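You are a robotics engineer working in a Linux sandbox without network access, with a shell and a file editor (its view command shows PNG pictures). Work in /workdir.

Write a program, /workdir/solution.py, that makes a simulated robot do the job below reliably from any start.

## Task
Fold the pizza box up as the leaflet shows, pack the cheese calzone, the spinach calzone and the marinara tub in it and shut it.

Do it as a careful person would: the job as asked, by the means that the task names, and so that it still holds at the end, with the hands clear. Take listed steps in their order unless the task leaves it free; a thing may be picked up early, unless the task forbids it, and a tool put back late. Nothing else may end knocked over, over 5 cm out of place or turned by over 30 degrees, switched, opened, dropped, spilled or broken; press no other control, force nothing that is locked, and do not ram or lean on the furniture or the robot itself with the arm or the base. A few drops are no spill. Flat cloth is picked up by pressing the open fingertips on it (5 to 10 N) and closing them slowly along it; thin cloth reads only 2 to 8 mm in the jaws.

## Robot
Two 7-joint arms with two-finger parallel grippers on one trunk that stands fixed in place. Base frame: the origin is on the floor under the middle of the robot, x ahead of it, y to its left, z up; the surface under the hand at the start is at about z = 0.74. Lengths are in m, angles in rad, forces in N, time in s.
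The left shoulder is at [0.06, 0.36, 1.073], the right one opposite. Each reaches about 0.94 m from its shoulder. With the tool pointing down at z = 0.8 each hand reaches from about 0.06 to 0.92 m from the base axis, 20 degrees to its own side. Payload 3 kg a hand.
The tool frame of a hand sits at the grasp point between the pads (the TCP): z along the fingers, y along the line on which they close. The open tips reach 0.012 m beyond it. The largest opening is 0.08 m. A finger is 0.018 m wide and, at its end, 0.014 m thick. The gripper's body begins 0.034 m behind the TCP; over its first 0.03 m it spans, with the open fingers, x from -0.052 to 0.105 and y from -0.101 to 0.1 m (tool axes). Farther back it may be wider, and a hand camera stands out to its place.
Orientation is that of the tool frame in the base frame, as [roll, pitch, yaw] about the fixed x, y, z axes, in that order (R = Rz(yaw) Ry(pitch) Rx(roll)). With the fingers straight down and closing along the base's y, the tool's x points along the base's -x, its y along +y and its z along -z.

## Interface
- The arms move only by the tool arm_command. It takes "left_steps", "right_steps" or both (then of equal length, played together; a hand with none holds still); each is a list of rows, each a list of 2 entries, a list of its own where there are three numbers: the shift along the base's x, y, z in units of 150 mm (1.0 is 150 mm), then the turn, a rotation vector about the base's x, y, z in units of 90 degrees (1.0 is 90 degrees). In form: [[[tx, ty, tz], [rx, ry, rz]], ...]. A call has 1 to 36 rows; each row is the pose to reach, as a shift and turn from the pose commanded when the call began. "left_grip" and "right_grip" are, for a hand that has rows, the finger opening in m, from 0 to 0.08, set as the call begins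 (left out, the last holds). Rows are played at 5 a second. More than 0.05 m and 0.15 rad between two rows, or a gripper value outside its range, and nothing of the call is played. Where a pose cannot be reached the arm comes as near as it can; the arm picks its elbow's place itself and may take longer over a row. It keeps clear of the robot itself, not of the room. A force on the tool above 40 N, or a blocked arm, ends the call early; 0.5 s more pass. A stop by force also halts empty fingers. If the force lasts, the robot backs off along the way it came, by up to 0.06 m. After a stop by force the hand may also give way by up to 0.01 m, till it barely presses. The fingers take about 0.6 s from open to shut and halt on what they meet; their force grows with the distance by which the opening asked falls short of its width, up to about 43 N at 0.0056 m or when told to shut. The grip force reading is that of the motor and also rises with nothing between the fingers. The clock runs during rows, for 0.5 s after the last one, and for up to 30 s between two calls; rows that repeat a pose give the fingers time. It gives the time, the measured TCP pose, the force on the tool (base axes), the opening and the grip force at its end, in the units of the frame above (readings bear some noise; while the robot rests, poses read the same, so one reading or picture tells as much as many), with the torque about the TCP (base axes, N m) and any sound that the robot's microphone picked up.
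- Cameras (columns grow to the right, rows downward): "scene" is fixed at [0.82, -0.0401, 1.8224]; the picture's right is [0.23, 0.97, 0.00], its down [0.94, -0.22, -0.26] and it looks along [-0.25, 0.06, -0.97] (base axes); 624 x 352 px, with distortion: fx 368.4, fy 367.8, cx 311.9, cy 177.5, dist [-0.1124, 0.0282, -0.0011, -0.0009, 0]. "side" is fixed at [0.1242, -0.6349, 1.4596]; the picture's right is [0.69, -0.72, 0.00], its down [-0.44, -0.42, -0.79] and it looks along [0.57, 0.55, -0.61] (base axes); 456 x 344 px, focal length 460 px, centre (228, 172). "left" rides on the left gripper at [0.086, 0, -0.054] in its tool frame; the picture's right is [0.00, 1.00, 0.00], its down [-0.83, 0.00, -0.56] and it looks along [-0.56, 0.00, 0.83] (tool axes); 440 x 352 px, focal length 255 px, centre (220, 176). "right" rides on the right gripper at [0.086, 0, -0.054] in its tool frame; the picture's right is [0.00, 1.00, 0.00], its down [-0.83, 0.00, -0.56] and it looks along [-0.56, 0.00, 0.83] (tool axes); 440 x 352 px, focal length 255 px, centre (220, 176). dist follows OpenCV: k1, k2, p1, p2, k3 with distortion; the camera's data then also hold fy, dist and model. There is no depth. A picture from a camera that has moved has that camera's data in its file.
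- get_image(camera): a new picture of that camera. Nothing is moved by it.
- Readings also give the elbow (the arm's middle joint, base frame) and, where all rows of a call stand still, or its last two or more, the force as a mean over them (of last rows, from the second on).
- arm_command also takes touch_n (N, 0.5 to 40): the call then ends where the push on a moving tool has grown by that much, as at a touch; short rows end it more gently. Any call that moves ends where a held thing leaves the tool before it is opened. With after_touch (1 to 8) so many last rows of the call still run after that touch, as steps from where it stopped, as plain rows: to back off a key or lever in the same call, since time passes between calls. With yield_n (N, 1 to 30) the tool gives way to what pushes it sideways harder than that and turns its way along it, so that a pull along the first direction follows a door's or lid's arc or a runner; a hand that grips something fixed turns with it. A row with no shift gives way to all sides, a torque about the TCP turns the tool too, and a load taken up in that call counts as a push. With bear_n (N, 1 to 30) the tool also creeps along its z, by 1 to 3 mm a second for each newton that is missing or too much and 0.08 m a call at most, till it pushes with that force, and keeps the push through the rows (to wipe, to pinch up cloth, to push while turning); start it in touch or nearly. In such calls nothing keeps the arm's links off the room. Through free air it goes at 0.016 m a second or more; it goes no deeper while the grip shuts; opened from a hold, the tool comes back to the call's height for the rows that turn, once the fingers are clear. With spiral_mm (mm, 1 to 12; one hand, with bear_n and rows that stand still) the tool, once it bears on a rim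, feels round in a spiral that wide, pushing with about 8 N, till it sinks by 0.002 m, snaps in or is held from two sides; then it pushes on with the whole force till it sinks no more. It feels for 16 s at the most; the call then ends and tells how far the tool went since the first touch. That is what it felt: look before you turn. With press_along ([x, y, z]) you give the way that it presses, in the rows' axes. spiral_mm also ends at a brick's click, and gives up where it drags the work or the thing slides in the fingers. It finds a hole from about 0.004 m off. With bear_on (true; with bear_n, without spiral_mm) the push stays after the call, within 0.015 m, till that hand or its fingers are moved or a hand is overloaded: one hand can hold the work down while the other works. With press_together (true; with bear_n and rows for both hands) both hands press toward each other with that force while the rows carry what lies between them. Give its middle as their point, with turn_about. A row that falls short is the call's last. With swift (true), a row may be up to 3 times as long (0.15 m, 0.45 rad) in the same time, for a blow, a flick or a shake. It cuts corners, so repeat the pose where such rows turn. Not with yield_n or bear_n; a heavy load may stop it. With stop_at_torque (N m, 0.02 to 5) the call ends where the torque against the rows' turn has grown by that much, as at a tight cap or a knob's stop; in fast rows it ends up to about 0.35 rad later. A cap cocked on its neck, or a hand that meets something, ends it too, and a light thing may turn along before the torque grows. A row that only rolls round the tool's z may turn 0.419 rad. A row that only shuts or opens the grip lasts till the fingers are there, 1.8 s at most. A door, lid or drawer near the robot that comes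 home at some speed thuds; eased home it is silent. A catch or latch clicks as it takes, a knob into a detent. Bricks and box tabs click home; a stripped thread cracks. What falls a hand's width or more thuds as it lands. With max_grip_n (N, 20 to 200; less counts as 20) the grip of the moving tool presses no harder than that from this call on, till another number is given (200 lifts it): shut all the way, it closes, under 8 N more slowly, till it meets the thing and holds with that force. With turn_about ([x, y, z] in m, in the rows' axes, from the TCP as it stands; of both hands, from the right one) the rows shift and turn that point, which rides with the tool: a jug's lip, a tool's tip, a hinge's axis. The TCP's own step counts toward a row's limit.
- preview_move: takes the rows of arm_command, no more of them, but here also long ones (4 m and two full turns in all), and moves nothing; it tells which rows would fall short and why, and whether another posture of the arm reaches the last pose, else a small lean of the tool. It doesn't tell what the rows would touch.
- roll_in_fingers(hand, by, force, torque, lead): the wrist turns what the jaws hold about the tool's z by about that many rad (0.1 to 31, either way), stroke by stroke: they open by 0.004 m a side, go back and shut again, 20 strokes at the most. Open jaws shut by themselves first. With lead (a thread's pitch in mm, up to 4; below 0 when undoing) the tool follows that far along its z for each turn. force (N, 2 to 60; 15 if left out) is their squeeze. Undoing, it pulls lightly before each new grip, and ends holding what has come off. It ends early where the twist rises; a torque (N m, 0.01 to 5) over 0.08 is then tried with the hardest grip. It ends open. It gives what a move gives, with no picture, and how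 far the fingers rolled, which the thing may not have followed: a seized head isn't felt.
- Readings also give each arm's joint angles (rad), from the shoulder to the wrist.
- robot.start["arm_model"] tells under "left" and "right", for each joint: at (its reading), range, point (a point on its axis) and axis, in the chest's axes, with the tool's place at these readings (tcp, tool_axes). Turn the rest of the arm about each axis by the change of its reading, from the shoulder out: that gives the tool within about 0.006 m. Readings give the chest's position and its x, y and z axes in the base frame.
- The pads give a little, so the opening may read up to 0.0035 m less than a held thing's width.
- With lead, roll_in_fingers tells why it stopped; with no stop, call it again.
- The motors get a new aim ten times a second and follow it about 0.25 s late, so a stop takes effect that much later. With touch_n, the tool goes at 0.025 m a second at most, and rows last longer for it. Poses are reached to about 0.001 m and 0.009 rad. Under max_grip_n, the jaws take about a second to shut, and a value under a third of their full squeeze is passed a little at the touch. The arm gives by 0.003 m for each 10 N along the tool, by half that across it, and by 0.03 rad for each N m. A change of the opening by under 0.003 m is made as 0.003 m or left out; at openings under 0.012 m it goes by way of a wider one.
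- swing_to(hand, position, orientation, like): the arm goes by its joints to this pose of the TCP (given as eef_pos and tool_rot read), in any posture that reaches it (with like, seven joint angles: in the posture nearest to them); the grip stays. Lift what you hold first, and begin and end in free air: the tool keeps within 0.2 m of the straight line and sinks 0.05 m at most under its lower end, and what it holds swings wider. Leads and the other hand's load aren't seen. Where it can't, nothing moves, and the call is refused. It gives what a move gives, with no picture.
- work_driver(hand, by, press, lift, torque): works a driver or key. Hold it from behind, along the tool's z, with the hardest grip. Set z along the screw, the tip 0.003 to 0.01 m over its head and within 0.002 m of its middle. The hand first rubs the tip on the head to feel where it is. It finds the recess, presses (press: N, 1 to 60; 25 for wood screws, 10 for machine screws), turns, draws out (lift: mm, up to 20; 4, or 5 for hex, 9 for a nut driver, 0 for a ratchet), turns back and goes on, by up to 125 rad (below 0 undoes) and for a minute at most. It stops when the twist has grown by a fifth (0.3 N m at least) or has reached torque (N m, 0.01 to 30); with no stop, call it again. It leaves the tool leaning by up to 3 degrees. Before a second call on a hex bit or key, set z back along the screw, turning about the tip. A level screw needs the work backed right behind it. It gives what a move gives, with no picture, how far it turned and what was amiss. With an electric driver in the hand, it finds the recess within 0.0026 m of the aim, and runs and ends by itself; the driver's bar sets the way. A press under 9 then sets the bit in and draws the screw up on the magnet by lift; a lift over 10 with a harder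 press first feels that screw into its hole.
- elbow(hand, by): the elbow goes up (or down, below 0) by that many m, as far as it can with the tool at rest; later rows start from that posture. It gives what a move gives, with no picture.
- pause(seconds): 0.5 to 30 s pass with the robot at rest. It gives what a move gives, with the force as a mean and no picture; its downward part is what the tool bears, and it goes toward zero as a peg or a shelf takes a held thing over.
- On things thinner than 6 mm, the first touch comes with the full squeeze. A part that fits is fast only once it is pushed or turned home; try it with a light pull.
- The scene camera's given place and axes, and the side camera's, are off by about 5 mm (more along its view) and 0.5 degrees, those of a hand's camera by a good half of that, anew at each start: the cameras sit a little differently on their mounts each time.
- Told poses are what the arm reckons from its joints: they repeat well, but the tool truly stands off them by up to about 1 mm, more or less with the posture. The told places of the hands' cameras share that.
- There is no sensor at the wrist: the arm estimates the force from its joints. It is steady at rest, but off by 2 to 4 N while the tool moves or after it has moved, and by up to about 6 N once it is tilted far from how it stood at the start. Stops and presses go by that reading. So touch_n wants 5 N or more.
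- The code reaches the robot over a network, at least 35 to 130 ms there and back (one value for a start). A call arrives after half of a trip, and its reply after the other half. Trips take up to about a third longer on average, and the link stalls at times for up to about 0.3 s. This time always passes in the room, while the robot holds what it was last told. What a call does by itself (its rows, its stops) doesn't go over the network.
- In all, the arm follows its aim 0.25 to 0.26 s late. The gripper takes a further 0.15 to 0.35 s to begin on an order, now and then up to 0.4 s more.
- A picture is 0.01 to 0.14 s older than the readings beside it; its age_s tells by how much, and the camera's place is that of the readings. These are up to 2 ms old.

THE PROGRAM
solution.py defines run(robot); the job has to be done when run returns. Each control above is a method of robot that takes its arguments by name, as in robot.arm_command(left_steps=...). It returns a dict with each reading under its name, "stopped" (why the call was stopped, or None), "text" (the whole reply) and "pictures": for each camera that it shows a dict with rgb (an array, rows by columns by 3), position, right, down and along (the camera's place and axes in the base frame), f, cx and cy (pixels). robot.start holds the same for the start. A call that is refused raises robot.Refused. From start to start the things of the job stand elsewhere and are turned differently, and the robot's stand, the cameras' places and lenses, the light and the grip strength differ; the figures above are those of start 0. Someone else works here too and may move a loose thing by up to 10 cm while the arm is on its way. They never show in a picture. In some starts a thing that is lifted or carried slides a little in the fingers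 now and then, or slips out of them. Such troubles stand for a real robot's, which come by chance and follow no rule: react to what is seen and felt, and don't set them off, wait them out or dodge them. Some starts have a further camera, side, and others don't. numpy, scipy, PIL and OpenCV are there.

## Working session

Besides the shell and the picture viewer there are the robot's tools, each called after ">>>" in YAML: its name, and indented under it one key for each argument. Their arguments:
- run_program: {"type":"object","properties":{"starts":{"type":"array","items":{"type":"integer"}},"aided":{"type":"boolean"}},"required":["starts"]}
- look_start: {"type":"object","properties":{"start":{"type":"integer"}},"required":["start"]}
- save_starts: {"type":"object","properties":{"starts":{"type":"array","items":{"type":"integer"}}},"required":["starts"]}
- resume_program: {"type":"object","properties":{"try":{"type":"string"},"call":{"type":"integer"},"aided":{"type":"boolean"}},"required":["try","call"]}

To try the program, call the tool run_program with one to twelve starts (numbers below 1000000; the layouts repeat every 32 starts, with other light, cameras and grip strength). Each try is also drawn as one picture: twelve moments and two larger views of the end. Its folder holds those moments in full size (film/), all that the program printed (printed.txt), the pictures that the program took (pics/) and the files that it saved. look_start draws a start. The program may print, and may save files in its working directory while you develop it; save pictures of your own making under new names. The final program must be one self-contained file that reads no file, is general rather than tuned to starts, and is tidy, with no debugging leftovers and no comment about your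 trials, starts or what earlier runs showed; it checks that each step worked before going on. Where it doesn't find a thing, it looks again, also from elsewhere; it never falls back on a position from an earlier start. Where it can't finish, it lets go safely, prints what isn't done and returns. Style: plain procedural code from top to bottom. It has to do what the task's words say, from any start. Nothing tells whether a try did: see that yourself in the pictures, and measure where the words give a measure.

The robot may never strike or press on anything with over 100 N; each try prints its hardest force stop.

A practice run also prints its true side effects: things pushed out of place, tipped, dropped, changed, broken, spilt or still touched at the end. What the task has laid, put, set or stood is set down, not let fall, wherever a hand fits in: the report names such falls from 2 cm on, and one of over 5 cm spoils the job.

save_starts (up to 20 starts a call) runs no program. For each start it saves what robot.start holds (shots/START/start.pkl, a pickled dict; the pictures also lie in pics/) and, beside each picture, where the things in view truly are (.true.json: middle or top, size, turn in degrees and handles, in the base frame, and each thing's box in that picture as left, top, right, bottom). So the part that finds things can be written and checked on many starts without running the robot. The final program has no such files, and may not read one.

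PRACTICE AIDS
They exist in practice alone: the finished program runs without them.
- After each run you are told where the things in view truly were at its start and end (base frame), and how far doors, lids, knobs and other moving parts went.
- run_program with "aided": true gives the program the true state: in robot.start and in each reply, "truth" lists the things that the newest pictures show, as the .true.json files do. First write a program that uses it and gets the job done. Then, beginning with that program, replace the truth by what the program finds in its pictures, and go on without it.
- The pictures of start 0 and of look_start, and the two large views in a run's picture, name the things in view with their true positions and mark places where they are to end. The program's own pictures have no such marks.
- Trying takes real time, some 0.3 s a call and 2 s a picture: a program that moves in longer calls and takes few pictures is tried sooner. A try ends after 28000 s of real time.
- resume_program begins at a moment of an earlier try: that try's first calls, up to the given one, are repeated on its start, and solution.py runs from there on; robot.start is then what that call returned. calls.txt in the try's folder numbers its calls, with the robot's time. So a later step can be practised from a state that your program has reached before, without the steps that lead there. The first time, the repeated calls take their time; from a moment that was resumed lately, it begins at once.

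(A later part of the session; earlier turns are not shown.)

View /workdir/runs/067_start8/film.png

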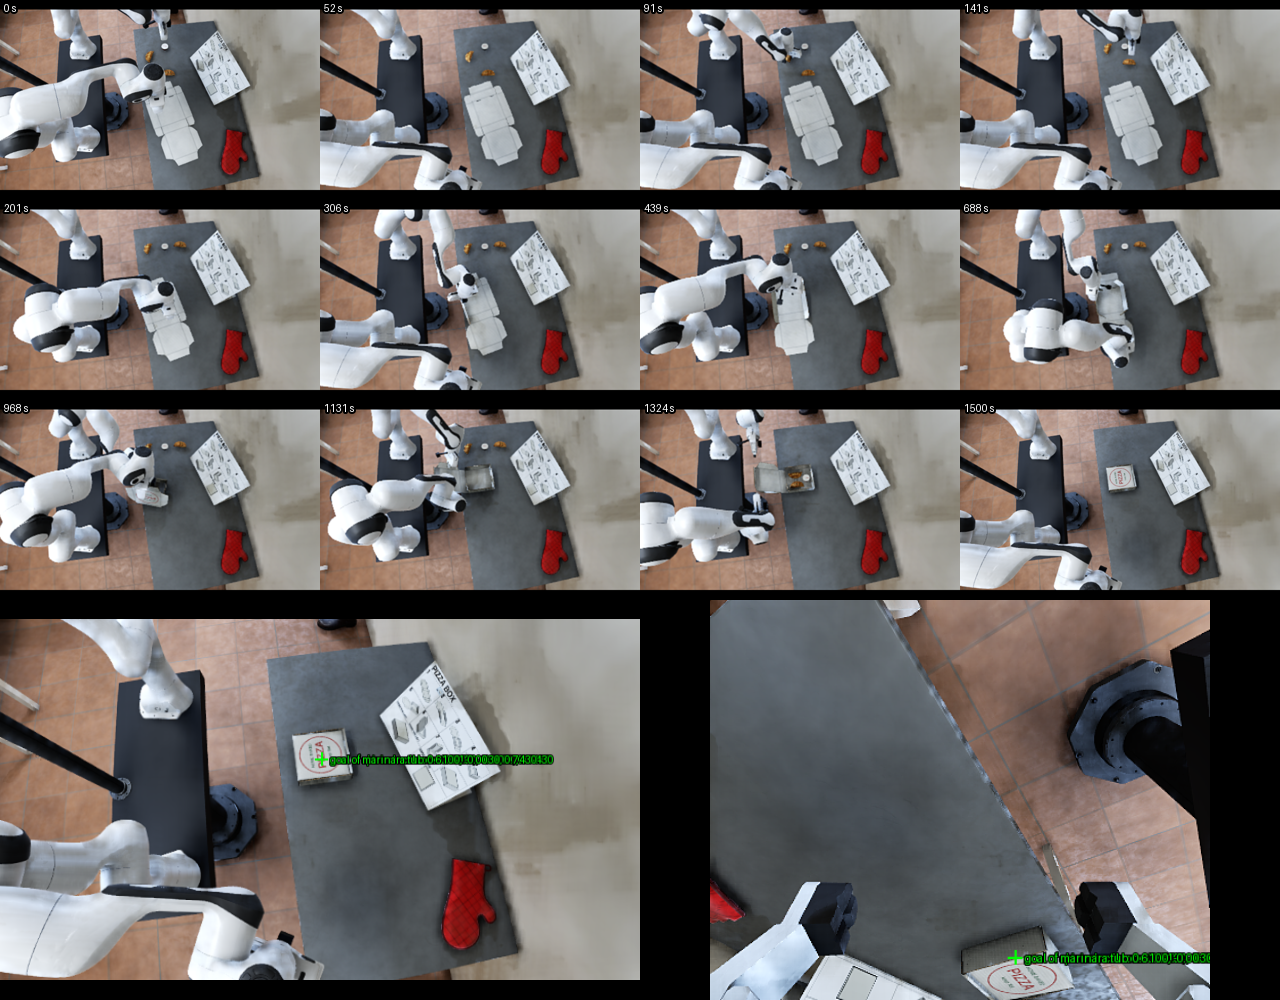

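>>> run_program:
  starts: [11,13,14,17,18,20,22,23,25,26,28,29]
  aided: true

```text
start 11: the program ran to its end; ended at 1483 s after 618 calls; force stops 1, the hardest at 40 N; side effects: none; picture: runs/068_start11/film.png
truly, at the start (base frame, m): pizza box middle [0.649, -0.285, 0.741], turned -164.0 degrees; cheese calzone middle [0.632, 0.039, 0.753], turned -85.0 degrees; pizza box inside top [0.649, -0.287, 0.743], turned -164.0 degrees; spinach calzone middle [0.614, 0.194, 0.753], turned -55.0 degrees; marinara tub middle [0.817, -0.007, 0.754], turned -151.0 degrees; pizza box right side middle [0.535, -0.318, 0.741], turned to 0.0 degrees (shut 90.0, open 0.0); pizza box right front ear middle [0.501, -0.2, 0.741], turned to -0.0 degrees (shut 90.0, open 0.0); pizza box right back ear middle [0.569, -0.435, 0.741], turned to 0.0 degrees (shut 90.0, open 0.0); pizza box front wall middle [0.615, -0.167, 0.741], turned to -0.0 degrees (shut 90.0, open 0.0); pizza box wall top middle [0.606, -0.138, 0.741], turned to -0.0 degrees (shut 90.0, open 0.0); pizza box inner wall middle [0.598, -0.11, 0.741], turned to 0.0 degrees (shut 90.0, open 0.0); pizza box back wall middle [0.683, -0.404, 0.741], turned to -0.0 degrees (shut 90.0, open 0.0); pizza box left side middle [0.762, -0.252, 0.741], turned to 0.0 degrees (shut 90.0, open 0.0); pizza box left front ear middle [0.728, -0.135, 0.741], turned to -0.0 degrees (shut 90.0, open 0.0); pizza box right lid wing middle [0.613, -0.55, 0.741], turned to 0.0 degrees (shut 90.0, open 0.0)
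truly, at the end (base frame, m): pizza box middle [0.609, -0.005, 0.741], turned 91.0 degrees; cheese calzone middle [0.583, -0.043, 0.756], turned 2.0 degrees; pizza box inside top [0.608, -0.005, 0.743], turned 91.0 degrees; spinach calzone middle [0.578, 0.028, 0.756], turned -180.0 degrees; marinara tub middle [0.661, -0.007, 0.757], turned -150.0 degrees
truly, parts that move: pizza box right side turns from 90 (shut) to 0 (open) degrees: 0 at the start, 0 to 103.4 on the way, 89.5 at the end; pizza box right front ear turns from 90 (shut) to 0 (open) degrees: -0 at the start, -0.1 to 107.8 on the way, 89.6 at the end; pizza box right back ear turns from 90 (shut) to 0 (open) degrees: 0 at the start, -0.3 to 122.7 on the way, 89.7 at the end; pizza box front wall turns from 90 (shut) to 0 (open) degrees: -0 at the start, -0 to 99.5 on the way, 89.5 at the end; pizza box wall top turns from 90 (shut) to 0 (open) degrees: -0 at the start, -0 to 98.3 on the way, 89.5 at the end; pizza box inner wall turns from 90 (shut) to 0 (open) degrees: 0 at the start, 0 to 114.6 on the way, 89.8 at the end; pizza box back wall turns from 90 (shut) to 0 (open) degrees: -0 at the start, -0.9 to 90.5 on the way, 90.1 at the end; pizza box left side turns from 90 (shut) to 0 (open) degrees: 0 at the start, 0 to 102.7 on the way, 89.5 at the end
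The box is folded, packed and shut.

start 13: the program ran to its end; ended at 225 s after 113 calls; force stops 0; side effects: none; picture: runs/068_start13/film.png
truly, at the start (base frame, m): pizza box middle [0.63, -0.259, 0.741], turned -161.0 degrees; cheese calzone middle [0.583, 0.03, 0.753], turned -124.0 degrees; pizza box inside top [0.631, -0.26, 0.743], turned -161.0 degrees; spinach calzone middle [0.766, 0.072, 0.753], turned 90.0 degrees; marinara tub middle [0.687, 0.061, 0.754], turned 120.0 degrees; pizza box right side middle [0.519, -0.298, 0.741], turned to 0.0 degrees (shut 90.0, open 0.0); pizza box right front ear middle [0.478, -0.182, 0.741], turned to -0.0 degrees (shut 90.0, open 0.0); pizza box right back ear middle [0.559, -0.413, 0.741], turned to 0.0 degrees (shut 90.0, open 0.0); pizza box front wall middle [0.589, -0.142, 0.741], turned to -0.0 degrees (shut 90.0, open 0.0); pizza box wall top middle [0.58, -0.114, 0.741], turned to -0.0 degrees (shut 90.0, open 0.0); pizza box back wall middle [0.671, -0.375, 0.741], turned to -0.0 degrees (shut 90.0, open 0.0); pizza box inner wall middle [0.57, -0.086, 0.741], turned to -0.0 degrees (shut 90.0, open 0.0); pizza box left side middle [0.742, -0.219, 0.741], turned to 0.0 degrees (shut 90.0, open 0.0); pizza box left front ear middle [0.701, -0.104, 0.741], turned to -0.0 degrees (shut 90.0, open 0.0); pizza box right lid wing middle [0.609, -0.525, 0.741], turned to 0.0 degrees (shut 90.0, open 0.0); pizza box left back ear middle [0.782, -0.335, 0.741], turned to 0.0 degrees (shut 90.0, open 0.0)
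truly, at the end (base frame, m): pizza box middle [0.63, -0.259, 0.741], turned -161.0 degrees; cheese calzone middle [0.583, 0.03, 0.753], turned -124.0 degrees; pizza box inside top [0.631, -0.26, 0.743], turned -161.0 degrees; spinach calzone middle [0.766, 0.072, 0.753], turned 90.0 degrees; marinara tub middle [0.687, 0.061, 0.754], turned 120.0 degrees; pizza box right lid wing middle [0.609, -0.525, 0.741], turned to 0.0 degrees (shut 90.0, open 0.0); pizza box right back ear middle [0.559, -0.413, 0.741], turned to 0.0 degrees (shut 90.0, open 0.0); pizza box lid middle [0.71, -0.486, 0.741], turned to 0.0 degrees (shut 90.0, open 0.0); pizza box right side middle [0.519, -0.298, 0.741], turned to 0.0 degrees (shut 90.0, open 0.0); pizza box lid flap middle [0.748, -0.593, 0.741], turned to 0.0 degrees (shut 90.0, open 0.0)
truly, parts that move: pizza box right side turns from 90 (shut) to 0 (open) degrees: 0 at the start, 0 to 0 on the way, 0 at the end; pizza box right front ear turns from 90 (shut) to 0 (open) degrees: -0 at the start, -0 to -0 on the way, -0 at the end; pizza box right back ear turns from 90 (shut) to 0 (open) degrees: 0 at the start, 0 to 0 on the way, 0 at the end; pizza box front wall turns from 90 (shut) to 0 (open) degrees: -0 at the start, -0 to -0 on the way, -0 at the end; pizza box wall top turns from 90 (shut) to 0 (open) degrees: -0 at the start, -0 to -0 on the way, -0 at the end; pizza box back wall turns from 90 (shut) to 0 (open) degrees: -0 at the start, -0 to -0 on the way, -0 at the end; pizza box inner wall turns from 90 (shut) to 0 (open) degrees: -0 at the start, -0 to -0 on the way, -0 at the end; pizza box left side turns from 90 (shut) to 0 (open) degrees: 0 at the start, 0 to 0 on the way, 0 at the end
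Setback: the table's edge is not to be seen
Setback: the table's edge is not to be seen
Setback: the table's edge is not to be seen
Not done: find the blank and the food

start 14: the program ran to its end; ended at 1319 s after 580 calls; force stops 1, the hardest at 41 N; side effects: none; picture: runs/068_start14/film.png
truly, at the start (base frame, m): pizza box middle [0.707, -0.142, 0.741], turned 179.0 degrees; cheese calzone middle [0.515, 0.127, 0.753], turned -102.0 degrees; pizza box inside top [0.707, -0.144, 0.743], turned 179.0 degrees; spinach calzone middle [0.625, 0.156, 0.753], turned 86.0 degrees; marinara tub middle [0.761, 0.205, 0.754], turned -8.0 degrees; pizza box right back ear middle [0.587, -0.263, 0.741], turned to 0.0 degrees (shut 90.0, open 0.0); pizza box right side middle [0.589, -0.14, 0.741], turned to 0.0 degrees (shut 90.0, open 0.0); pizza box right lid wing middle [0.594, -0.385, 0.741], turned to 0.0 degrees (shut 90.0, open 0.0); pizza box right front ear middle [0.592, -0.018, 0.741], turned to -0.0 degrees (shut 90.0, open 0.0); pizza box inner wall middle [0.711, 0.04, 0.741], turned to -0.0 degrees (shut 90.0, open 0.0); pizza box back wall middle [0.705, -0.266, 0.741], turned to -0.0 degrees (shut 90.0, open 0.0); pizza box wall top middle [0.71, 0.011, 0.741], turned to -0.0 degrees (shut 90.0, open 0.0); pizza box lid middle [0.702, -0.384, 0.741], turned to 0.0 degrees (shut 90.0, open 0.0); pizza box front wall middle [0.71, -0.019, 0.741], turned to -0.0 degrees (shut 90.0, open 0.0); pizza box lid flap middle [0.7, -0.497, 0.741], turned to 0.0 degrees (shut 90.0, open 0.0); pizza box left back ear middle [0.823, -0.267, 0.741], turned to 0.0 degrees (shut 90.0, open 0.0)
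truly, at the end (base frame, m): pizza box middle [0.601, 0.0, 0.741], turned 89.0 degrees; cheese calzone middle [0.576, -0.037, 0.756], turned -1.0 degrees; pizza box inside top [0.6, 0.0, 0.743], turned 89.0 degrees; spinach calzone middle [0.578, 0.035, 0.756], turned 178.0 degrees; marinara tub middle [0.652, -0.003, 0.757], turned -13.0 degrees
truly, parts that move: pizza box right back ear turns from 90 (shut) to 0 (open) degrees: 0 at the start, 0 to 123.4 on the way, 83 at the end; pizza box right side turns from 90 (shut) to 0 (open) degrees: 0 at the start, 0 to 103.2 on the way, 89.1 at the end; pizza box right lid wing turns from 90 (shut) to 0 (open) degrees: 0 at the start, -0.3 to 114.6 on the way, 67.5 at the end; pizza box right front ear turns from 90 (shut) to 0 (open) degrees: -0 at the start, -0.1 to 108.7 on the way, 89.6 at the end; pizza box inner wall turns from 90 (shut) to 0 (open) degrees: -0 at the start, -0 to 110.6 on the way, 88.9 at the end; pizza box back wall turns from 90 (shut) to 0 (open) degrees: -0 at the start, -0.8 to 36.6 on the way, 27.2 at the end; pizza box wall top turns from 90 (shut) to 0 (open) degrees: -0 at the start, -0 to 98.3 on the way, 90.3 at the end; pizza box lid turns from 90 (shut) to 0 (open) degrees: 0 at the start, -1.7 to 12.8 on the way, -1.7 at the end
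Setback: the calzone is no longer where it was
Setback: stopped in row 8 (left hand): the force on the tool passed its limit at 41 N (the readings are from after the stop); the commanded pose is now the measured one
The box is folded, packed and shut.

start 17: the program ran to its end; ended at 1582 s after 662 calls; force stops 0; side effects: none; picture: runs/068_start17/film.png
truly, at the start (base frame, m): pizza box middle [0.682, -0.1, 0.741], turned -176.0 degrees; cheese calzone middle [0.702, 0.187, 0.753], turned 88.0 degrees; pizza box inside top [0.682, -0.101, 0.743], turned -176.0 degrees; spinach calzone middle [0.85, 0.232, 0.753], turned 151.0 degrees; marinara tub middle [0.561, 0.199, 0.754], turned 131.0 degrees; pizza box right back ear middle [0.572, -0.229, 0.741], turned to 0.0 degrees (shut 90.0, open 0.0); pizza box right side middle [0.564, -0.107, 0.741], turned to 0.0 degrees (shut 90.0, open 0.0); pizza box right lid wing middle [0.589, -0.351, 0.741], turned to 0.0 degrees (shut 90.0, open 0.0); pizza box back wall middle [0.69, -0.223, 0.741], turned to -0.0 degrees (shut 90.0, open 0.0); pizza box lid middle [0.697, -0.341, 0.741], turned to 0.0 degrees (shut 90.0, open 0.0); pizza box right front ear middle [0.557, 0.015, 0.741], turned to -0.0 degrees (shut 90.0, open 0.0); pizza box inner wall middle [0.671, 0.082, 0.741], turned to -0.0 degrees (shut 90.0, open 0.0); pizza box wall top middle [0.672, 0.053, 0.741], turned to -0.0 degrees (shut 90.0, open 0.0); pizza box front wall middle [0.674, 0.023, 0.741], turned to -0.0 degrees (shut 90.0, open 0.0); pizza box left back ear middle [0.807, -0.215, 0.741], turned to 0.0 degrees (shut 90.0, open 0.0); pizza box left side middle [0.8, -0.092, 0.741], turned to 0.0 degrees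 (shut 90.0, open 0.0)
truly, at the end (base frame, m): pizza box middle [0.609, -0.003, 0.741], turned 90.0 degrees; cheese calzone middle [0.584, 0.032, 0.756], turned 180.0 degrees; pizza box inside top [0.608, -0.003, 0.743], turned 90.0 degrees; spinach calzone middle [0.582, -0.04, 0.756], turned 0.0 degrees; marinara tub middle [0.66, -0.004, 0.757], turned 131.0 degrees
truly, parts that move: pizza box right back ear turns from 90 (shut) to 0 (open) degrees: 0 at the start, 0 to 124.9 on the way, 89.6 at the end; pizza box right side turns from 90 (shut) to 0 (open) degrees: 0 at the start, 0 to 103.6 on the way, 89.5 at the end; pizza box right lid wing turns from 90 (shut) to 0 (open) degrees: 0 at the start, 0 to 114.9 on the way, 88 at the end; pizza box back wall turns from 90 (shut) to 0 (open) degrees: -0 at the start, -1 to 90.4 on the way, 89.5 at the end; pizza box lid turns from 90 (shut) to 0 (open) degrees: 0 at the start, -1.6 to 92.6 on the way, 92.6 at the end; pizza box right front ear turns from 90 (shut) to 0 (open) degrees: -0 at the start, -0.7 to 107.9 on the way, 89.6 at the end; pizza box inner wall turns from 90 (shut) to 0 (open) degrees: -0 at the start, -0 to 109.9 on the way, 89.5 at the end; pizza box wall top turns from 90 (shut) to 0 (open) degrees: -0 at the start, -0 to 98.2 on the way, 89.8 at the end
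Setback: the calzone has slipped out
Setback: the calzone is no longer where it was
Setback: the calzone has slipped out
The box is folded, packed and shut.

start 18: the program ran to its end; ended at 1429 s after 569 calls; force stops 0; side effects: none; picture: runs/068_start18/film.png
truly, at the start (base frame, m): pizza box middle [0.664, -0.134, 0.741], turned -177.0 degrees; cheese calzone middle [0.533, 0.117, 0.753], turned 50.0 degrees; pizza box inside top [0.665, -0.136, 0.743], turned -177.0 degrees; spinach calzone middle [0.657, 0.19, 0.753], turned 81.0 degrees; marinara tub middle [0.658, 0.326, 0.754], turned 21.0 degrees; pizza box back wall middle [0.67, -0.257, 0.741], turned to -0.0 degrees (shut 90.0, open 0.0); pizza box right back ear middle [0.552, -0.262, 0.741], turned to 0.0 degrees (shut 90.0, open 0.0); pizza box right side middle [0.546, -0.139, 0.741], turned to 0.0 degrees (shut 90.0, open 0.0); pizza box left back ear middle [0.788, -0.251, 0.741], turned to 0.0 degrees (shut 90.0, open 0.0); pizza box lid middle [0.675, -0.375, 0.741], turned to 0.0 degrees (shut 90.0, open 0.0); pizza box left side middle [0.782, -0.129, 0.741], turned to 0.0 degrees (shut 90.0, open 0.0); pizza box right lid wing middle [0.568, -0.384, 0.741], turned to 0.0 degrees (shut 90.0, open 0.0); pizza box left lid wing middle [0.783, -0.374, 0.741], turned to 0.0 degrees (shut 90.0, open 0.0); pizza box front wall middle [0.659, -0.011, 0.741], turned to -0.0 degrees (shut 90.0, open 0.0); pizza box right front ear middle [0.541, -0.017, 0.741], turned to -0.0 degrees (shut 90.0, open 0.0); pizza box inner wall middle [0.656, 0.048, 0.741], turned to -0.0 degrees (shut 90.0, open 0.0)
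truly, at the end (base frame, m): pizza box middle [0.612, 0.0, 0.741], turned 90.0 degrees; cheese calzone middle [0.587, -0.037, 0.756], turned 0.0 degrees; pizza box inside top [0.61, 0.0, 0.743], turned 90.0 degrees
truly, parts that move: pizza box back wall turns from 90 (shut) to 0 (open) degrees: -0 at the start, -0.6 to 90.5 on the way, 89.8 at the end; pizza box right back ear turns from 90 (shut) to 0 (open) degrees: 0 at the start, -0.2 to 122 on the way, 90 at the end; pizza box right side turns from 90 (shut) to 0 (open) degrees: 0 at the start, 0 to 104 on the way, 89.5 at the end; pizza box left back ear turns from 90 (shut) to 0 (open) degrees: 0 at the start, 0 to 128.3 on the way, 90 at the end; pizza box lid turns from 90 (shut) to 0 (open) degrees: 0 at the start, -1.6 to 92.3 on the way, 92.3 at the end; pizza box left side turns from 90 (shut) to 0 (open) degrees: 0 at the start, 0 to 103.3 on the way, 89.5 at the end; pizza box right lid wing turns from 90 (shut) to 0 (open) degrees: 0 at the start, -0.2 to 114.7 on the way, 88 at the end; pizza box left lid wing turns from 90 (shut) to 0 (open) degrees: 0 at the start, 0 to 111 on the way, 88 at the end
The box is folded, packed and shut.

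start 20: the program ran to its end; ended at 414 s after 225 calls; force stops 0; side effects: none; picture: runs/068_start20/film.png
truly, at the start (base frame, m): pizza box middle [0.689, -0.115, 0.741], turned -167.0 degrees; cheese calzone middle [0.626, 0.18, 0.753], turned 95.0 degrees; pizza box inside top [0.689, -0.116, 0.743], turned -167.0 degrees; spinach calzone middle [0.759, 0.282, 0.753], turned 82.0 degrees; marinara tub middle [0.796, 0.114, 0.754], turned -83.0 degrees; pizza box right side middle [0.574, -0.142, 0.741], turned to 0.0 degrees (shut 90.0, open 0.0); pizza box right back ear middle [0.602, -0.261, 0.741], turned to 0.0 degrees (shut 90.0, open 0.0); pizza box inner wall middle [0.647, 0.063, 0.741], turned to -0.0 degrees (shut 90.0, open 0.0); pizza box wall top middle [0.653, 0.034, 0.741], turned to -0.0 degrees (shut 90.0, open 0.0); pizza box right front ear middle [0.546, -0.023, 0.741], turned to -0.0 degrees (shut 90.0, open 0.0); pizza box back wall middle [0.717, -0.235, 0.741], turned to -0.0 degrees (shut 90.0, open 0.0); pizza box front wall middle [0.66, 0.005, 0.741], turned to -0.0 degrees (shut 90.0, open 0.0); pizza box right lid wing middle [0.641, -0.378, 0.741], turned to 0.0 degrees (shut 90.0, open 0.0); pizza box left front ear middle [0.775, 0.032, 0.741], turned to -0.0 degrees (shut 90.0, open 0.0); pizza box lid middle [0.745, -0.35, 0.741], turned to 0.0 degrees (shut 90.0, open 0.0); pizza box left side middle [0.804, -0.087, 0.741], turned to 0.0 degrees (shut 90.0, open 0.0)
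truly, at the end (base frame, m): pizza box middle [0.601, -0.15, 0.742], turned -180.0 degrees; cheese calzone middle [0.621, 0.284, 0.753], turned 96.0 degrees; pizza box inside top [0.601, -0.152, 0.743], turned -180.0 degrees; spinach calzone middle [0.759, 0.282, 0.753], turned 82.0 degrees; marinara tub middle [0.695, 0.39, 0.754], turned -82.0 degrees; pizza box lid flap middle [0.603, -0.505, 0.742], turned to 0.1 degrees (shut 90.0, open 0.0); pizza box right lid wing middle [0.494, -0.395, 0.742], turned to 0.0 degrees (shut 90.0, open 0.0); pizza box lid middle [0.602, -0.391, 0.741], turned to 0.0 degrees (shut 90.0, open 0.0); pizza box right back ear middle [0.497, -0.273, 0.764], turned to 0.1 degrees (shut 90.0, open 0.0)
truly, parts that move: pizza box right side turns from 90 (shut) to 0 (open) degrees: 0 at the start, 0 to 102.8 on the way, 59.3 at the end; pizza box right back ear turns from 90 (shut) to 0 (open) degrees: 0 at the start, 0 to 0.1 on the way, 0.1 at the end; pizza box inner wall turns from 90 (shut) to 0 (open) degrees: -0 at the start, -0 to -0 on the way, 0 at the end; pizza box wall top turns from 90 (shut) to 0 (open) degrees: -0 at the start, -0 to -0 on the way, 0 at the end; pizza box right front ear turns from 90 (shut) to 0 (open) degrees: -0 at the start, -0 to -0 on the way, -0 at the end; pizza box back wall turns from 90 (shut) to 0 (open) degrees: -0 at the start, -0.8 to -0 on the way, -0 at the end; pizza box front wall turns from 90 (shut) to 0 (open) degrees: -0 at the start, -0 to 0.6 on the way, 0.2 at the end; pizza box right lid wing turns from 90 (shut) to 0 (open) degrees: 0 at the start, 0 to 0 on the way, 0 at the end
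Setback: the right hand fell short
Setback: the right hand fell short
Setback: the right hand fell short
Not done: fold up the left side

start 22: the program ran to its end; ended at 1444 s after 580 calls; force stops 0; side effects: none; picture: runs/068_start22/film.png
truly, at the start (base frame, m): pizza box middle [0.682, -0.067, 0.741], turned -178.0 degrees; cheese calzone middle [0.673, 0.252, 0.753], turned -109.0 degrees; pizza box inside top [0.682, -0.068, 0.743], turned -178.0 degrees; spinach calzone middle [0.809, 0.215, 0.753], turned -134.0 degrees; marinara tub middle [0.551, 0.105, 0.754], turned 178.0 degrees; pizza box right back ear middle [0.568, -0.193, 0.741], turned to 0.0 degrees (shut 90.0, open 0.0); pizza box right lid wing middle [0.583, -0.315, 0.741], turned to 0.0 degrees (shut 90.0, open 0.0); pizza box back wall middle [0.686, -0.19, 0.741], turned to -0.0 degrees (shut 90.0, open 0.0); pizza box inner wall middle [0.676, 0.116, 0.741], turned to -0.0 degrees (shut 90.0, open 0.0); pizza box lid middle [0.69, -0.308, 0.741], turned to 0.0 degrees (shut 90.0, open 0.0); pizza box right side middle [0.564, -0.071, 0.741], turned to 0.0 degrees (shut 90.0, open 0.0); pizza box wall top middle [0.677, 0.086, 0.741], turned to -0.0 degrees (shut 90.0, open 0.0); pizza box right front ear middle [0.56, 0.052, 0.741], turned to -0.0 degrees (shut 90.0, open 0.0); pizza box front wall middle [0.678, 0.057, 0.741], turned to -0.0 degrees (shut 90.0, open 0.0); pizza box lid flap middle [0.694, -0.421, 0.741], turned to 0.0 degrees (shut 90.0, open 0.0); pizza box left back ear middle [0.804, -0.185, 0.741], turned to 0.0 degrees (shut 90.0, open 0.0)
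truly, at the end (base frame, m): pizza box middle [0.613, -0.003, 0.741], turned 91.0 degrees; cheese calzone middle [0.584, 0.033, 0.756], turned -180.0 degrees; pizza box inside top [0.611, -0.003, 0.743], turned 91.0 degrees; spinach calzone middle [0.588, -0.04, 0.756], turned 1.0 degrees; marinara tub middle [0.663, -0.003, 0.757], turned 180.0 degrees
truly, parts that move: pizza box right back ear turns from 90 (shut) to 0 (open) degrees: 0 at the start, 0 to 121.8 on the way, 89.8 at the end; pizza box right lid wing turns from 90 (shut) to 0 (open) degrees: 0 at the start, -0.2 to 114.6 on the way, 88 at the end; pizza box back wall turns from 90 (shut) to 0 (open) degrees: -0 at the start, -0.8 to 90.4 on the way, 90 at the end; pizza box inner wall turns from 90 (shut) to 0 (open) degrees: -0 at the start, -0 to 112.3 on the way, 89.2 at the end; pizza box lid turns from 90 (shut) to 0 (open) degrees: 0 at the start, -1.7 to 92.1 on the way, 92.1 at the end; pizza box right side turns from 90 (shut) to 0 (open) degrees: 0 at the start, 0 to 103.6 on the way, 89.5 at the end; pizza box wall top turns from 90 (shut) to 0 (open) degrees: -0 at the start, -0 to 98.3 on the way, 90 at the end; pizza box right front ear turns from 90 (shut) to 0 (open) degrees: -0 at the start, -0.3 to 107.6 on the way, 89.6 at the end
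The box is folded, packed and shut.

start 23: the program ran to its end; ended at 1497 s after 608 calls; force stops 1, the hardest at 40 N; side effects: none; picture: runs/068_start23/film.png
truly, at the start (base frame, m): pizza box middle [0.62, -0.196, 0.741], turned -177.0 degrees; cheese calzone middle [0.533, 0.051, 0.753], turned -158.0 degrees; pizza box inside top [0.62, -0.198, 0.743], turned -177.0 degrees; spinach calzone middle [0.671, 0.09, 0.753], turned 136.0 degrees; marinara tub middle [0.81, 0.122, 0.754], turned -103.0 degrees; pizza box back wall middle [0.626, -0.319, 0.741], turned to -0.0 degrees (shut 90.0, open 0.0); pizza box right back ear middle [0.508, -0.325, 0.741], turned to 0.0 degrees (shut 90.0, open 0.0); pizza box left back ear middle [0.744, -0.313, 0.741], turned to 0.0 degrees (shut 90.0, open 0.0); pizza box lid middle [0.632, -0.437, 0.741], turned to 0.0 degrees (shut 90.0, open 0.0); pizza box right side middle [0.502, -0.202, 0.741], turned to 0.0 degrees (shut 90.0, open 0.0); pizza box left side middle [0.738, -0.19, 0.741], turned to 0.0 degrees (shut 90.0, open 0.0); pizza box right lid wing middle [0.524, -0.446, 0.741], turned to 0.0 degrees (shut 90.0, open 0.0); pizza box left lid wing middle [0.74, -0.435, 0.741], turned to 0.0 degrees (shut 90.0, open 0.0); box leaflet middle [0.928, -0.287, 0.873], turned -79.0 degrees; pizza box front wall middle [0.613, -0.073, 0.741], turned to -0.0 degrees (shut 90.0, open 0.0); pizza box inner wall middle [0.61, -0.014, 0.741], turned to -0.0 degrees (shut 90.0, open 0.0)
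truly, at the end (base frame, m): pizza box middle [0.615, -0.002, 0.741], turned 91.0 degrees; cheese calzone middle [0.59, 0.032, 0.756], turned 180.0 degrees; pizza box inside top [0.613, -0.002, 0.743], turned 91.0 degrees; spinach calzone middle [0.591, -0.039, 0.756], turned 1.0 degrees; marinara tub middle [0.668, -0.003, 0.757], turned -103.0 degrees
truly, parts that move: pizza box back wall turns from 90 (shut) to 0 (open) degrees: -0 at the start, -1.3 to 90.5 on the way, 89.9 at the end; pizza box right back ear turns from 90 (shut) to 0 (open) degrees: 0 at the start, 0 to 126 on the way, 89.6 at the end; pizza box left back ear turns from 90 (shut) to 0 (open) degrees: 0 at the start, 0 to 128 on the way, 89.6 at the end; pizza box lid turns from 90 (shut) to 0 (open) degrees: 0 at the start, -1.8 to 92.1 on the way, 92.1 at the end; pizza box right side turns from 90 (shut) to 0 (open) degrees: 0 at the start, 0 to 103.1 on the way, 89.5 at the end; pizza box left side turns from 90 (shut) to 0 (open) degrees: 0 at the start, 0 to 102.4 on the way, 89.5 at the end; pizza box right lid wing turns from 90 (shut) to 0 (open) degrees: 0 at the start, -0.1 to 114.8 on the way, 88 at the end; pizza box left lid wing turns from 90 (shut) to 0 (open) degrees: 0 at the start, 0 to 111.5 on the way, 88 at the end
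The box is folded, packed and shut.

start 25: the program ran to its end; ended at 1533 s after 643 calls; force stops 0; side effects: calzone broken; picture: runs/068_start25/film.png
truly, at the start (base frame, m): pizza box middle [0.625, -0.041, 0.741], turned 157.0 degrees; cheese calzone middle [0.525, 0.211, 0.753], turned 130.0 degrees; pizza box inside top [0.624, -0.043, 0.743], turned 157.0 degrees; spinach calzone middle [0.65, 0.205, 0.753], turned 141.0 degrees; marinara tub middle [0.86, 0.181, 0.754], turned -144.0 degrees; pizza box back wall middle [0.576, -0.154, 0.741], turned to -0.0 degrees (shut 90.0, open 0.0); pizza box right back ear middle [0.468, -0.107, 0.741], turned to 0.0 degrees (shut 90.0, open 0.0); pizza box right side middle [0.516, 0.005, 0.741], turned to 0.0 degrees (shut 90.0, open 0.0); pizza box lid middle [0.53, -0.263, 0.741], turned to -0.0 degrees (shut 90.0, open 0.0); pizza box right lid wing middle [0.429, -0.224, 0.741], turned to 0.0 degrees (shut 90.0, open 0.0); pizza box left back ear middle [0.685, -0.2, 0.741], turned to 0.0 degrees (shut 90.0, open 0.0); pizza box left side middle [0.734, -0.088, 0.741], turned to -0.0 degrees (shut 90.0, open 0.0); pizza box left lid wing middle [0.628, -0.309, 0.741], turned to 0.0 degrees (shut 90.0, open 0.0); pizza box front wall middle [0.673, 0.072, 0.741], turned to -0.0 degrees (shut 90.0, open 0.0); pizza box right front ear middle [0.565, 0.118, 0.741], turned to -0.0 degrees (shut 90.0, open 0.0); pizza box lid flap middle [0.485, -0.367, 0.741], turned to 0.0 degrees (shut 90.0, open 0.0)
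truly, at the end (base frame, m): pizza box middle [0.609, -0.001, 0.741], turned 89.0 degrees; cheese calzone middle [0.583, -0.037, 0.756], turned -1.0 degrees; pizza box inside top [0.607, -0.001, 0.743], turned 89.0 degrees; spinach calzone middle [0.585, 0.035, 0.756], turned 178.0 degrees; marinara tub middle [0.66, -0.003, 0.757], turned -147.0 degrees
truly, parts that move: pizza box back wall turns from 90 (shut) to 0 (open) degrees: -0 at the start, -0.7 to 90.5 on the way, 90.1 at the end; pizza box right back ear turns from 90 (shut) to 0 (open) degrees: 0 at the start, 0 to 121.9 on the way, 89.7 at the end; pizza box right side turns from 90 (shut) to 0 (open) degrees: 0 at the start, 0 to 103.8 on the way, 89.5 at the end; pizza box lid turns from 90 (shut) to 0 (open) degrees: -0 at the start, -1.7 to 91.9 on the way, 91.9 at the end; pizza box right lid wing turns from 90 (shut) to 0 (open) degrees: 0 at the start, -0.2 to 114.9 on the way, 88 at the end; pizza box left back ear turns from 90 (shut) to 0 (open) degrees: 0 at the start, 0 to 130.1 on the way, 89.7 at the end; pizza box left side turns from 90 (shut) to 0 (open) degrees: -0 at the start, -0 to 101.7 on the way, 89.5 at the end; pizza box left lid wing turns from 90 (shut) to 0 (open) degrees: 0 at the start, 0 to 111.1 on the way, 88 at the end
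Setback: the tub has slipped out
The box is folded, packed and shut.

start 26: the program ran to its end; ended at 226 s after 113 calls; force stops 0; side effects: none; picture: runs/068_start26/film.png
truly, at the start (base frame, m): pizza box middle [0.671, -0.215, 0.741], turned 178.0 degrees; cheese calzone middle [0.799, 0.2, 0.753], turned 70.0 degrees; pizza box inside top [0.67, -0.216, 0.743], turned 178.0 degrees; spinach calzone middle [0.653, 0.162, 0.753], turned -31.0 degrees; marinara tub middle [0.818, 0.072, 0.754], turned 109.0 degrees; pizza box inner wall middle [0.678, -0.032, 0.741], turned to -0.0 degrees (shut 90.0, open 0.0); pizza box right back ear middle [0.548, -0.332, 0.741], turned to 0.0 degrees (shut 90.0, open 0.0); pizza box back wall middle [0.665, -0.338, 0.741], turned to -0.0 degrees (shut 90.0, open 0.0); pizza box wall top middle [0.677, -0.062, 0.741], turned to -0.0 degrees (shut 90.0, open 0.0); pizza box right lid wing middle [0.553, -0.455, 0.741], turned to 0.0 degrees (shut 90.0, open 0.0); pizza box right side middle [0.552, -0.21, 0.741], turned to 0.0 degrees (shut 90.0, open 0.0); pizza box lid middle [0.661, -0.456, 0.741], turned to 0.0 degrees (shut 90.0, open 0.0); pizza box right front ear middle [0.558, -0.087, 0.741], turned to -0.0 degrees (shut 90.0, open 0.0); pizza box front wall middle [0.676, -0.092, 0.741], turned to -0.0 degrees (shut 90.0, open 0.0); pizza box left back ear middle [0.783, -0.342, 0.741], turned to 0.0 degrees (shut 90.0, open 0.0); pizza box left lid wing middle [0.768, -0.464, 0.741], turned to 0.0 degrees (shut 90.0, open 0.0)
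truly, at the end (base frame, m): pizza box middle [0.671, -0.215, 0.741], turned 178.0 degrees; cheese calzone middle [0.799, 0.2, 0.753], turned 70.0 degrees; pizza box inside top [0.67, -0.216, 0.743], turned 178.0 degrees; spinach calzone middle [0.653, 0.162, 0.753], turned -31.0 degrees; marinara tub middle [0.818, 0.072, 0.754], turned 109.0 degrees; pizza box right lid wing middle [0.553, -0.455, 0.741], turned to 0.0 degrees (shut 90.0, open 0.0); pizza box lid flap middle [0.656, -0.569, 0.741], turned to 0.0 degrees (shut 90.0, open 0.0); pizza box lid middle [0.661, -0.456, 0.741], turned to 0.0 degrees (shut 90.0, open 0.0); pizza box right back ear middle [0.548, -0.332, 0.741], turned to 0.0 degrees (shut 90.0, open 0.0)
truly, parts that move: pizza box inner wall turns from 90 (shut) to 0 (open) degrees: -0 at the start, -0 to -0 on the way, -0 at the end; pizza box right back ear turns from 90 (shut) to 0 (open) degrees: 0 at the start, 0 to 0 on the way, 0 at the end; pizza box back wall turns from 90 (shut) to 0 (open) degrees: -0 at the start, -0 to -0 on the way, -0 at the end; pizza box wall top turns from 90 (shut) to 0 (open) degrees: -0 at the start, -0 to -0 on the way, -0 at the end; pizza box right lid wing turns from 90 (shut) to 0 (open) degrees: 0 at the start, 0 to 0 on the way, 0 at the end; pizza box right side turns from 90 (shut) to 0 (open) degrees: 0 at the start, 0 to 0 on the way, 0 at the end; pizza box lid turns from 90 (shut) to 0 (open) degrees: 0 at the start, 0 to 0 on the way, 0 at the end; pizza box right front ear turns from 90 (shut) to 0 (open) degrees: -0 at the start, -0 to -0 on the way, -0 at the end
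Setback: the table's edge is not to be seen
Setback: the table's edge is not to be seen
Setback: the table's edge is not to be seen
Not done: find the blank and the food

start 28: the program ran to its end; ended at 1478 s after 589 calls; force stops 0; side effects: none; picture: runs/068_start28/film.png
truly, at the start (base frame, m): pizza box middle [0.603, -0.197, 0.741], turned 164.0 degrees; cheese calzone middle [0.551, 0.198, 0.753], turned -69.0 degrees; pizza box inside top [0.603, -0.199, 0.743], turned 164.0 degrees; spinach calzone middle [0.669, 0.127, 0.753], turned 79.0 degrees; marinara tub middle [0.828, 0.122, 0.754], turned -124.0 degrees; pizza box right back ear middle [0.456, -0.283, 0.741], turned to 0.0 degrees (shut 90.0, open 0.0); pizza box back wall middle [0.57, -0.316, 0.741], turned to -0.0 degrees (shut 90.0, open 0.0); pizza box right side middle [0.489, -0.165, 0.741], turned to 0.0 degrees (shut 90.0, open 0.0); pizza box right lid wing middle [0.433, -0.404, 0.741], turned to 0.0 degrees (shut 90.0, open 0.0); pizza box lid middle [0.538, -0.429, 0.741], turned to 0.0 degrees (shut 90.0, open 0.0); pizza box left back ear middle [0.684, -0.347, 0.741], turned to 0.0 degrees (shut 90.0, open 0.0); pizza box right front ear middle [0.522, -0.047, 0.741], turned to -0.0 degrees (shut 90.0, open 0.0); pizza box left side middle [0.717, -0.229, 0.741], turned to 0.0 degrees (shut 90.0, open 0.0); pizza box front wall middle [0.636, -0.078, 0.741], turned to -0.0 degrees (shut 90.0, open 0.0); pizza box left lid wing middle [0.641, -0.462, 0.741], turned to 0.0 degrees (shut 90.0, open 0.0); pizza box wall top middle [0.644, -0.05, 0.741], turned to -0.0 degrees (shut 90.0, open 0.0)
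truly, at the end (base frame, m): pizza box middle [0.61, -0.003, 0.741], turned 90.0 degrees; cheese calzone middle [0.583, 0.033, 0.756], turned -180.0 degrees; pizza box inside top [0.609, -0.003, 0.743], turned 90.0 degrees; spinach calzone middle [0.586, -0.039, 0.756], turned 1.0 degrees
truly, parts that move: pizza box right back ear turns from 90 (shut) to 0 (open) degrees: 0 at the start, -0.4 to 124.5 on the way, 89.6 at the end; pizza box back wall turns from 90 (shut) to 0 (open) degrees: -0 at the start, -1 to 90.5 on the way, 89.4 at the end; pizza box right side turns from 90 (shut) to 0 (open) degrees: 0 at the start, 0 to 103.5 on the way, 89.5 at the end; pizza box right lid wing turns from 90 (shut) to 0 (open) degrees: 0 at the start, 0 to 114.8 on the way, 88 at the end; pizza box lid turns from 90 (shut) to 0 (open) degrees: 0 at the start, -1.6 to 92.7 on the way, 92.7 at the end; pizza box left back ear turns from 90 (shut) to 0 (open) degrees: 0 at the start, -0.3 to 123.6 on the way, 89.6 at the end; pizza box right front ear turns from 90 (shut) to 0 (open) degrees: -0 at the start, -0 to 109.3 on the way, 89.6 at the end; pizza box left side turns from 90 (shut) to 0 (open) degrees: 0 at the start, 0 to 102.4 on the way, 89.5 at the end
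The box is folded, packed and shut.

start 29: the program ran to its end; ended at 1518 s after 629 calls; force stops 3, the hardest at 40 N; side effects: none; picture: runs/068_start29/film.png
truly, at the start (base frame, m): pizza box middle [0.694, -0.264, 0.741], turned -174.0 degrees; cheese calzone middle [0.625, 0.211, 0.753], turned -114.0 degrees; pizza box inside top [0.695, -0.266, 0.743], turned -174.0 degrees; spinach calzone middle [0.562, 0.052, 0.753], turned -144.0 degrees; marinara tub middle [0.774, 0.095, 0.754], turned 5.0 degrees; pizza box right side middle [0.577, -0.276, 0.741], turned to 0.0 degrees (shut 90.0, open 0.0); pizza box right front ear middle [0.565, -0.154, 0.741], turned to -0.0 degrees (shut 90.0, open 0.0); pizza box right back ear middle [0.589, -0.397, 0.741], turned to 0.0 degrees (shut 90.0, open 0.0); pizza box front wall middle [0.683, -0.141, 0.741], turned to -0.0 degrees (shut 90.0, open 0.0); pizza box wall top middle [0.68, -0.112, 0.741], turned to -0.0 degrees (shut 90.0, open 0.0); pizza box back wall middle [0.706, -0.387, 0.741], turned to -0.0 degrees (shut 90.0, open 0.0); pizza box inner wall middle [0.677, -0.082, 0.741], turned to -0.0 degrees (shut 90.0, open 0.0); pizza box left side middle [0.812, -0.253, 0.741], turned to 0.0 degrees (shut 90.0, open 0.0); pizza box right lid wing middle [0.611, -0.518, 0.741], turned to 0.0 degrees (shut 90.0, open 0.0); pizza box left front ear middle [0.8, -0.131, 0.741], turned to -0.0 degrees (shut 90.0, open 0.0); pizza box lid middle [0.718, -0.504, 0.741], turned to 0.0 degrees (shut 90.0, open 0.0)
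truly, at the end (base frame, m): pizza box middle [0.613, -0.004, 0.741], turned 91.0 degrees; cheese calzone middle [0.585, 0.03, 0.756], turned 180.0 degrees; pizza box inside top [0.611, -0.004, 0.743], turned 91.0 degrees; spinach calzone middle [0.588, -0.042, 0.756], turned 0.0 degrees; marinara tub middle [0.666, -0.005, 0.757], turned 10.0 degrees
truly, parts that move: pizza box right side turns from 90 (shut) to 0 (open) degrees: 0 at the start, 0 to 103.5 on the way, 89.5 at the end; pizza box right front ear turns from 90 (shut) to 0 (open) degrees: -0 at the start, -0.5 to 107.8 on the way, 89.6 at the end; pizza box right back ear turns from 90 (shut) to 0 (open) degrees: 0 at the start, 0 to 130.2 on the way, 89.7 at the end; pizza box front wall turns from 90 (shut) to 0 (open) degrees: -0 at the start, -0 to 99.6 on the way, 89.5 at the end; pizza box wall top turns from 90 (shut) to 0 (open) degrees: -0 at the start, -0 to 97.3 on the way, 89.8 at the end; pizza box back wall turns from 90 (shut) to 0 (open) degrees: -0 at the start, -1.2 to 90.5 on the way, 90.2 at the end; pizza box inner wall turns from 90 (shut) to 0 (open) degrees: -0 at the start, -0 to 111 on the way, 89.4 at the end; pizza box left side turns from 90 (shut) to 0 (open) degrees: 0 at the start, 0 to 102.2 on the way, 89.5 at the end
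The box is folded, packed and shut.
```

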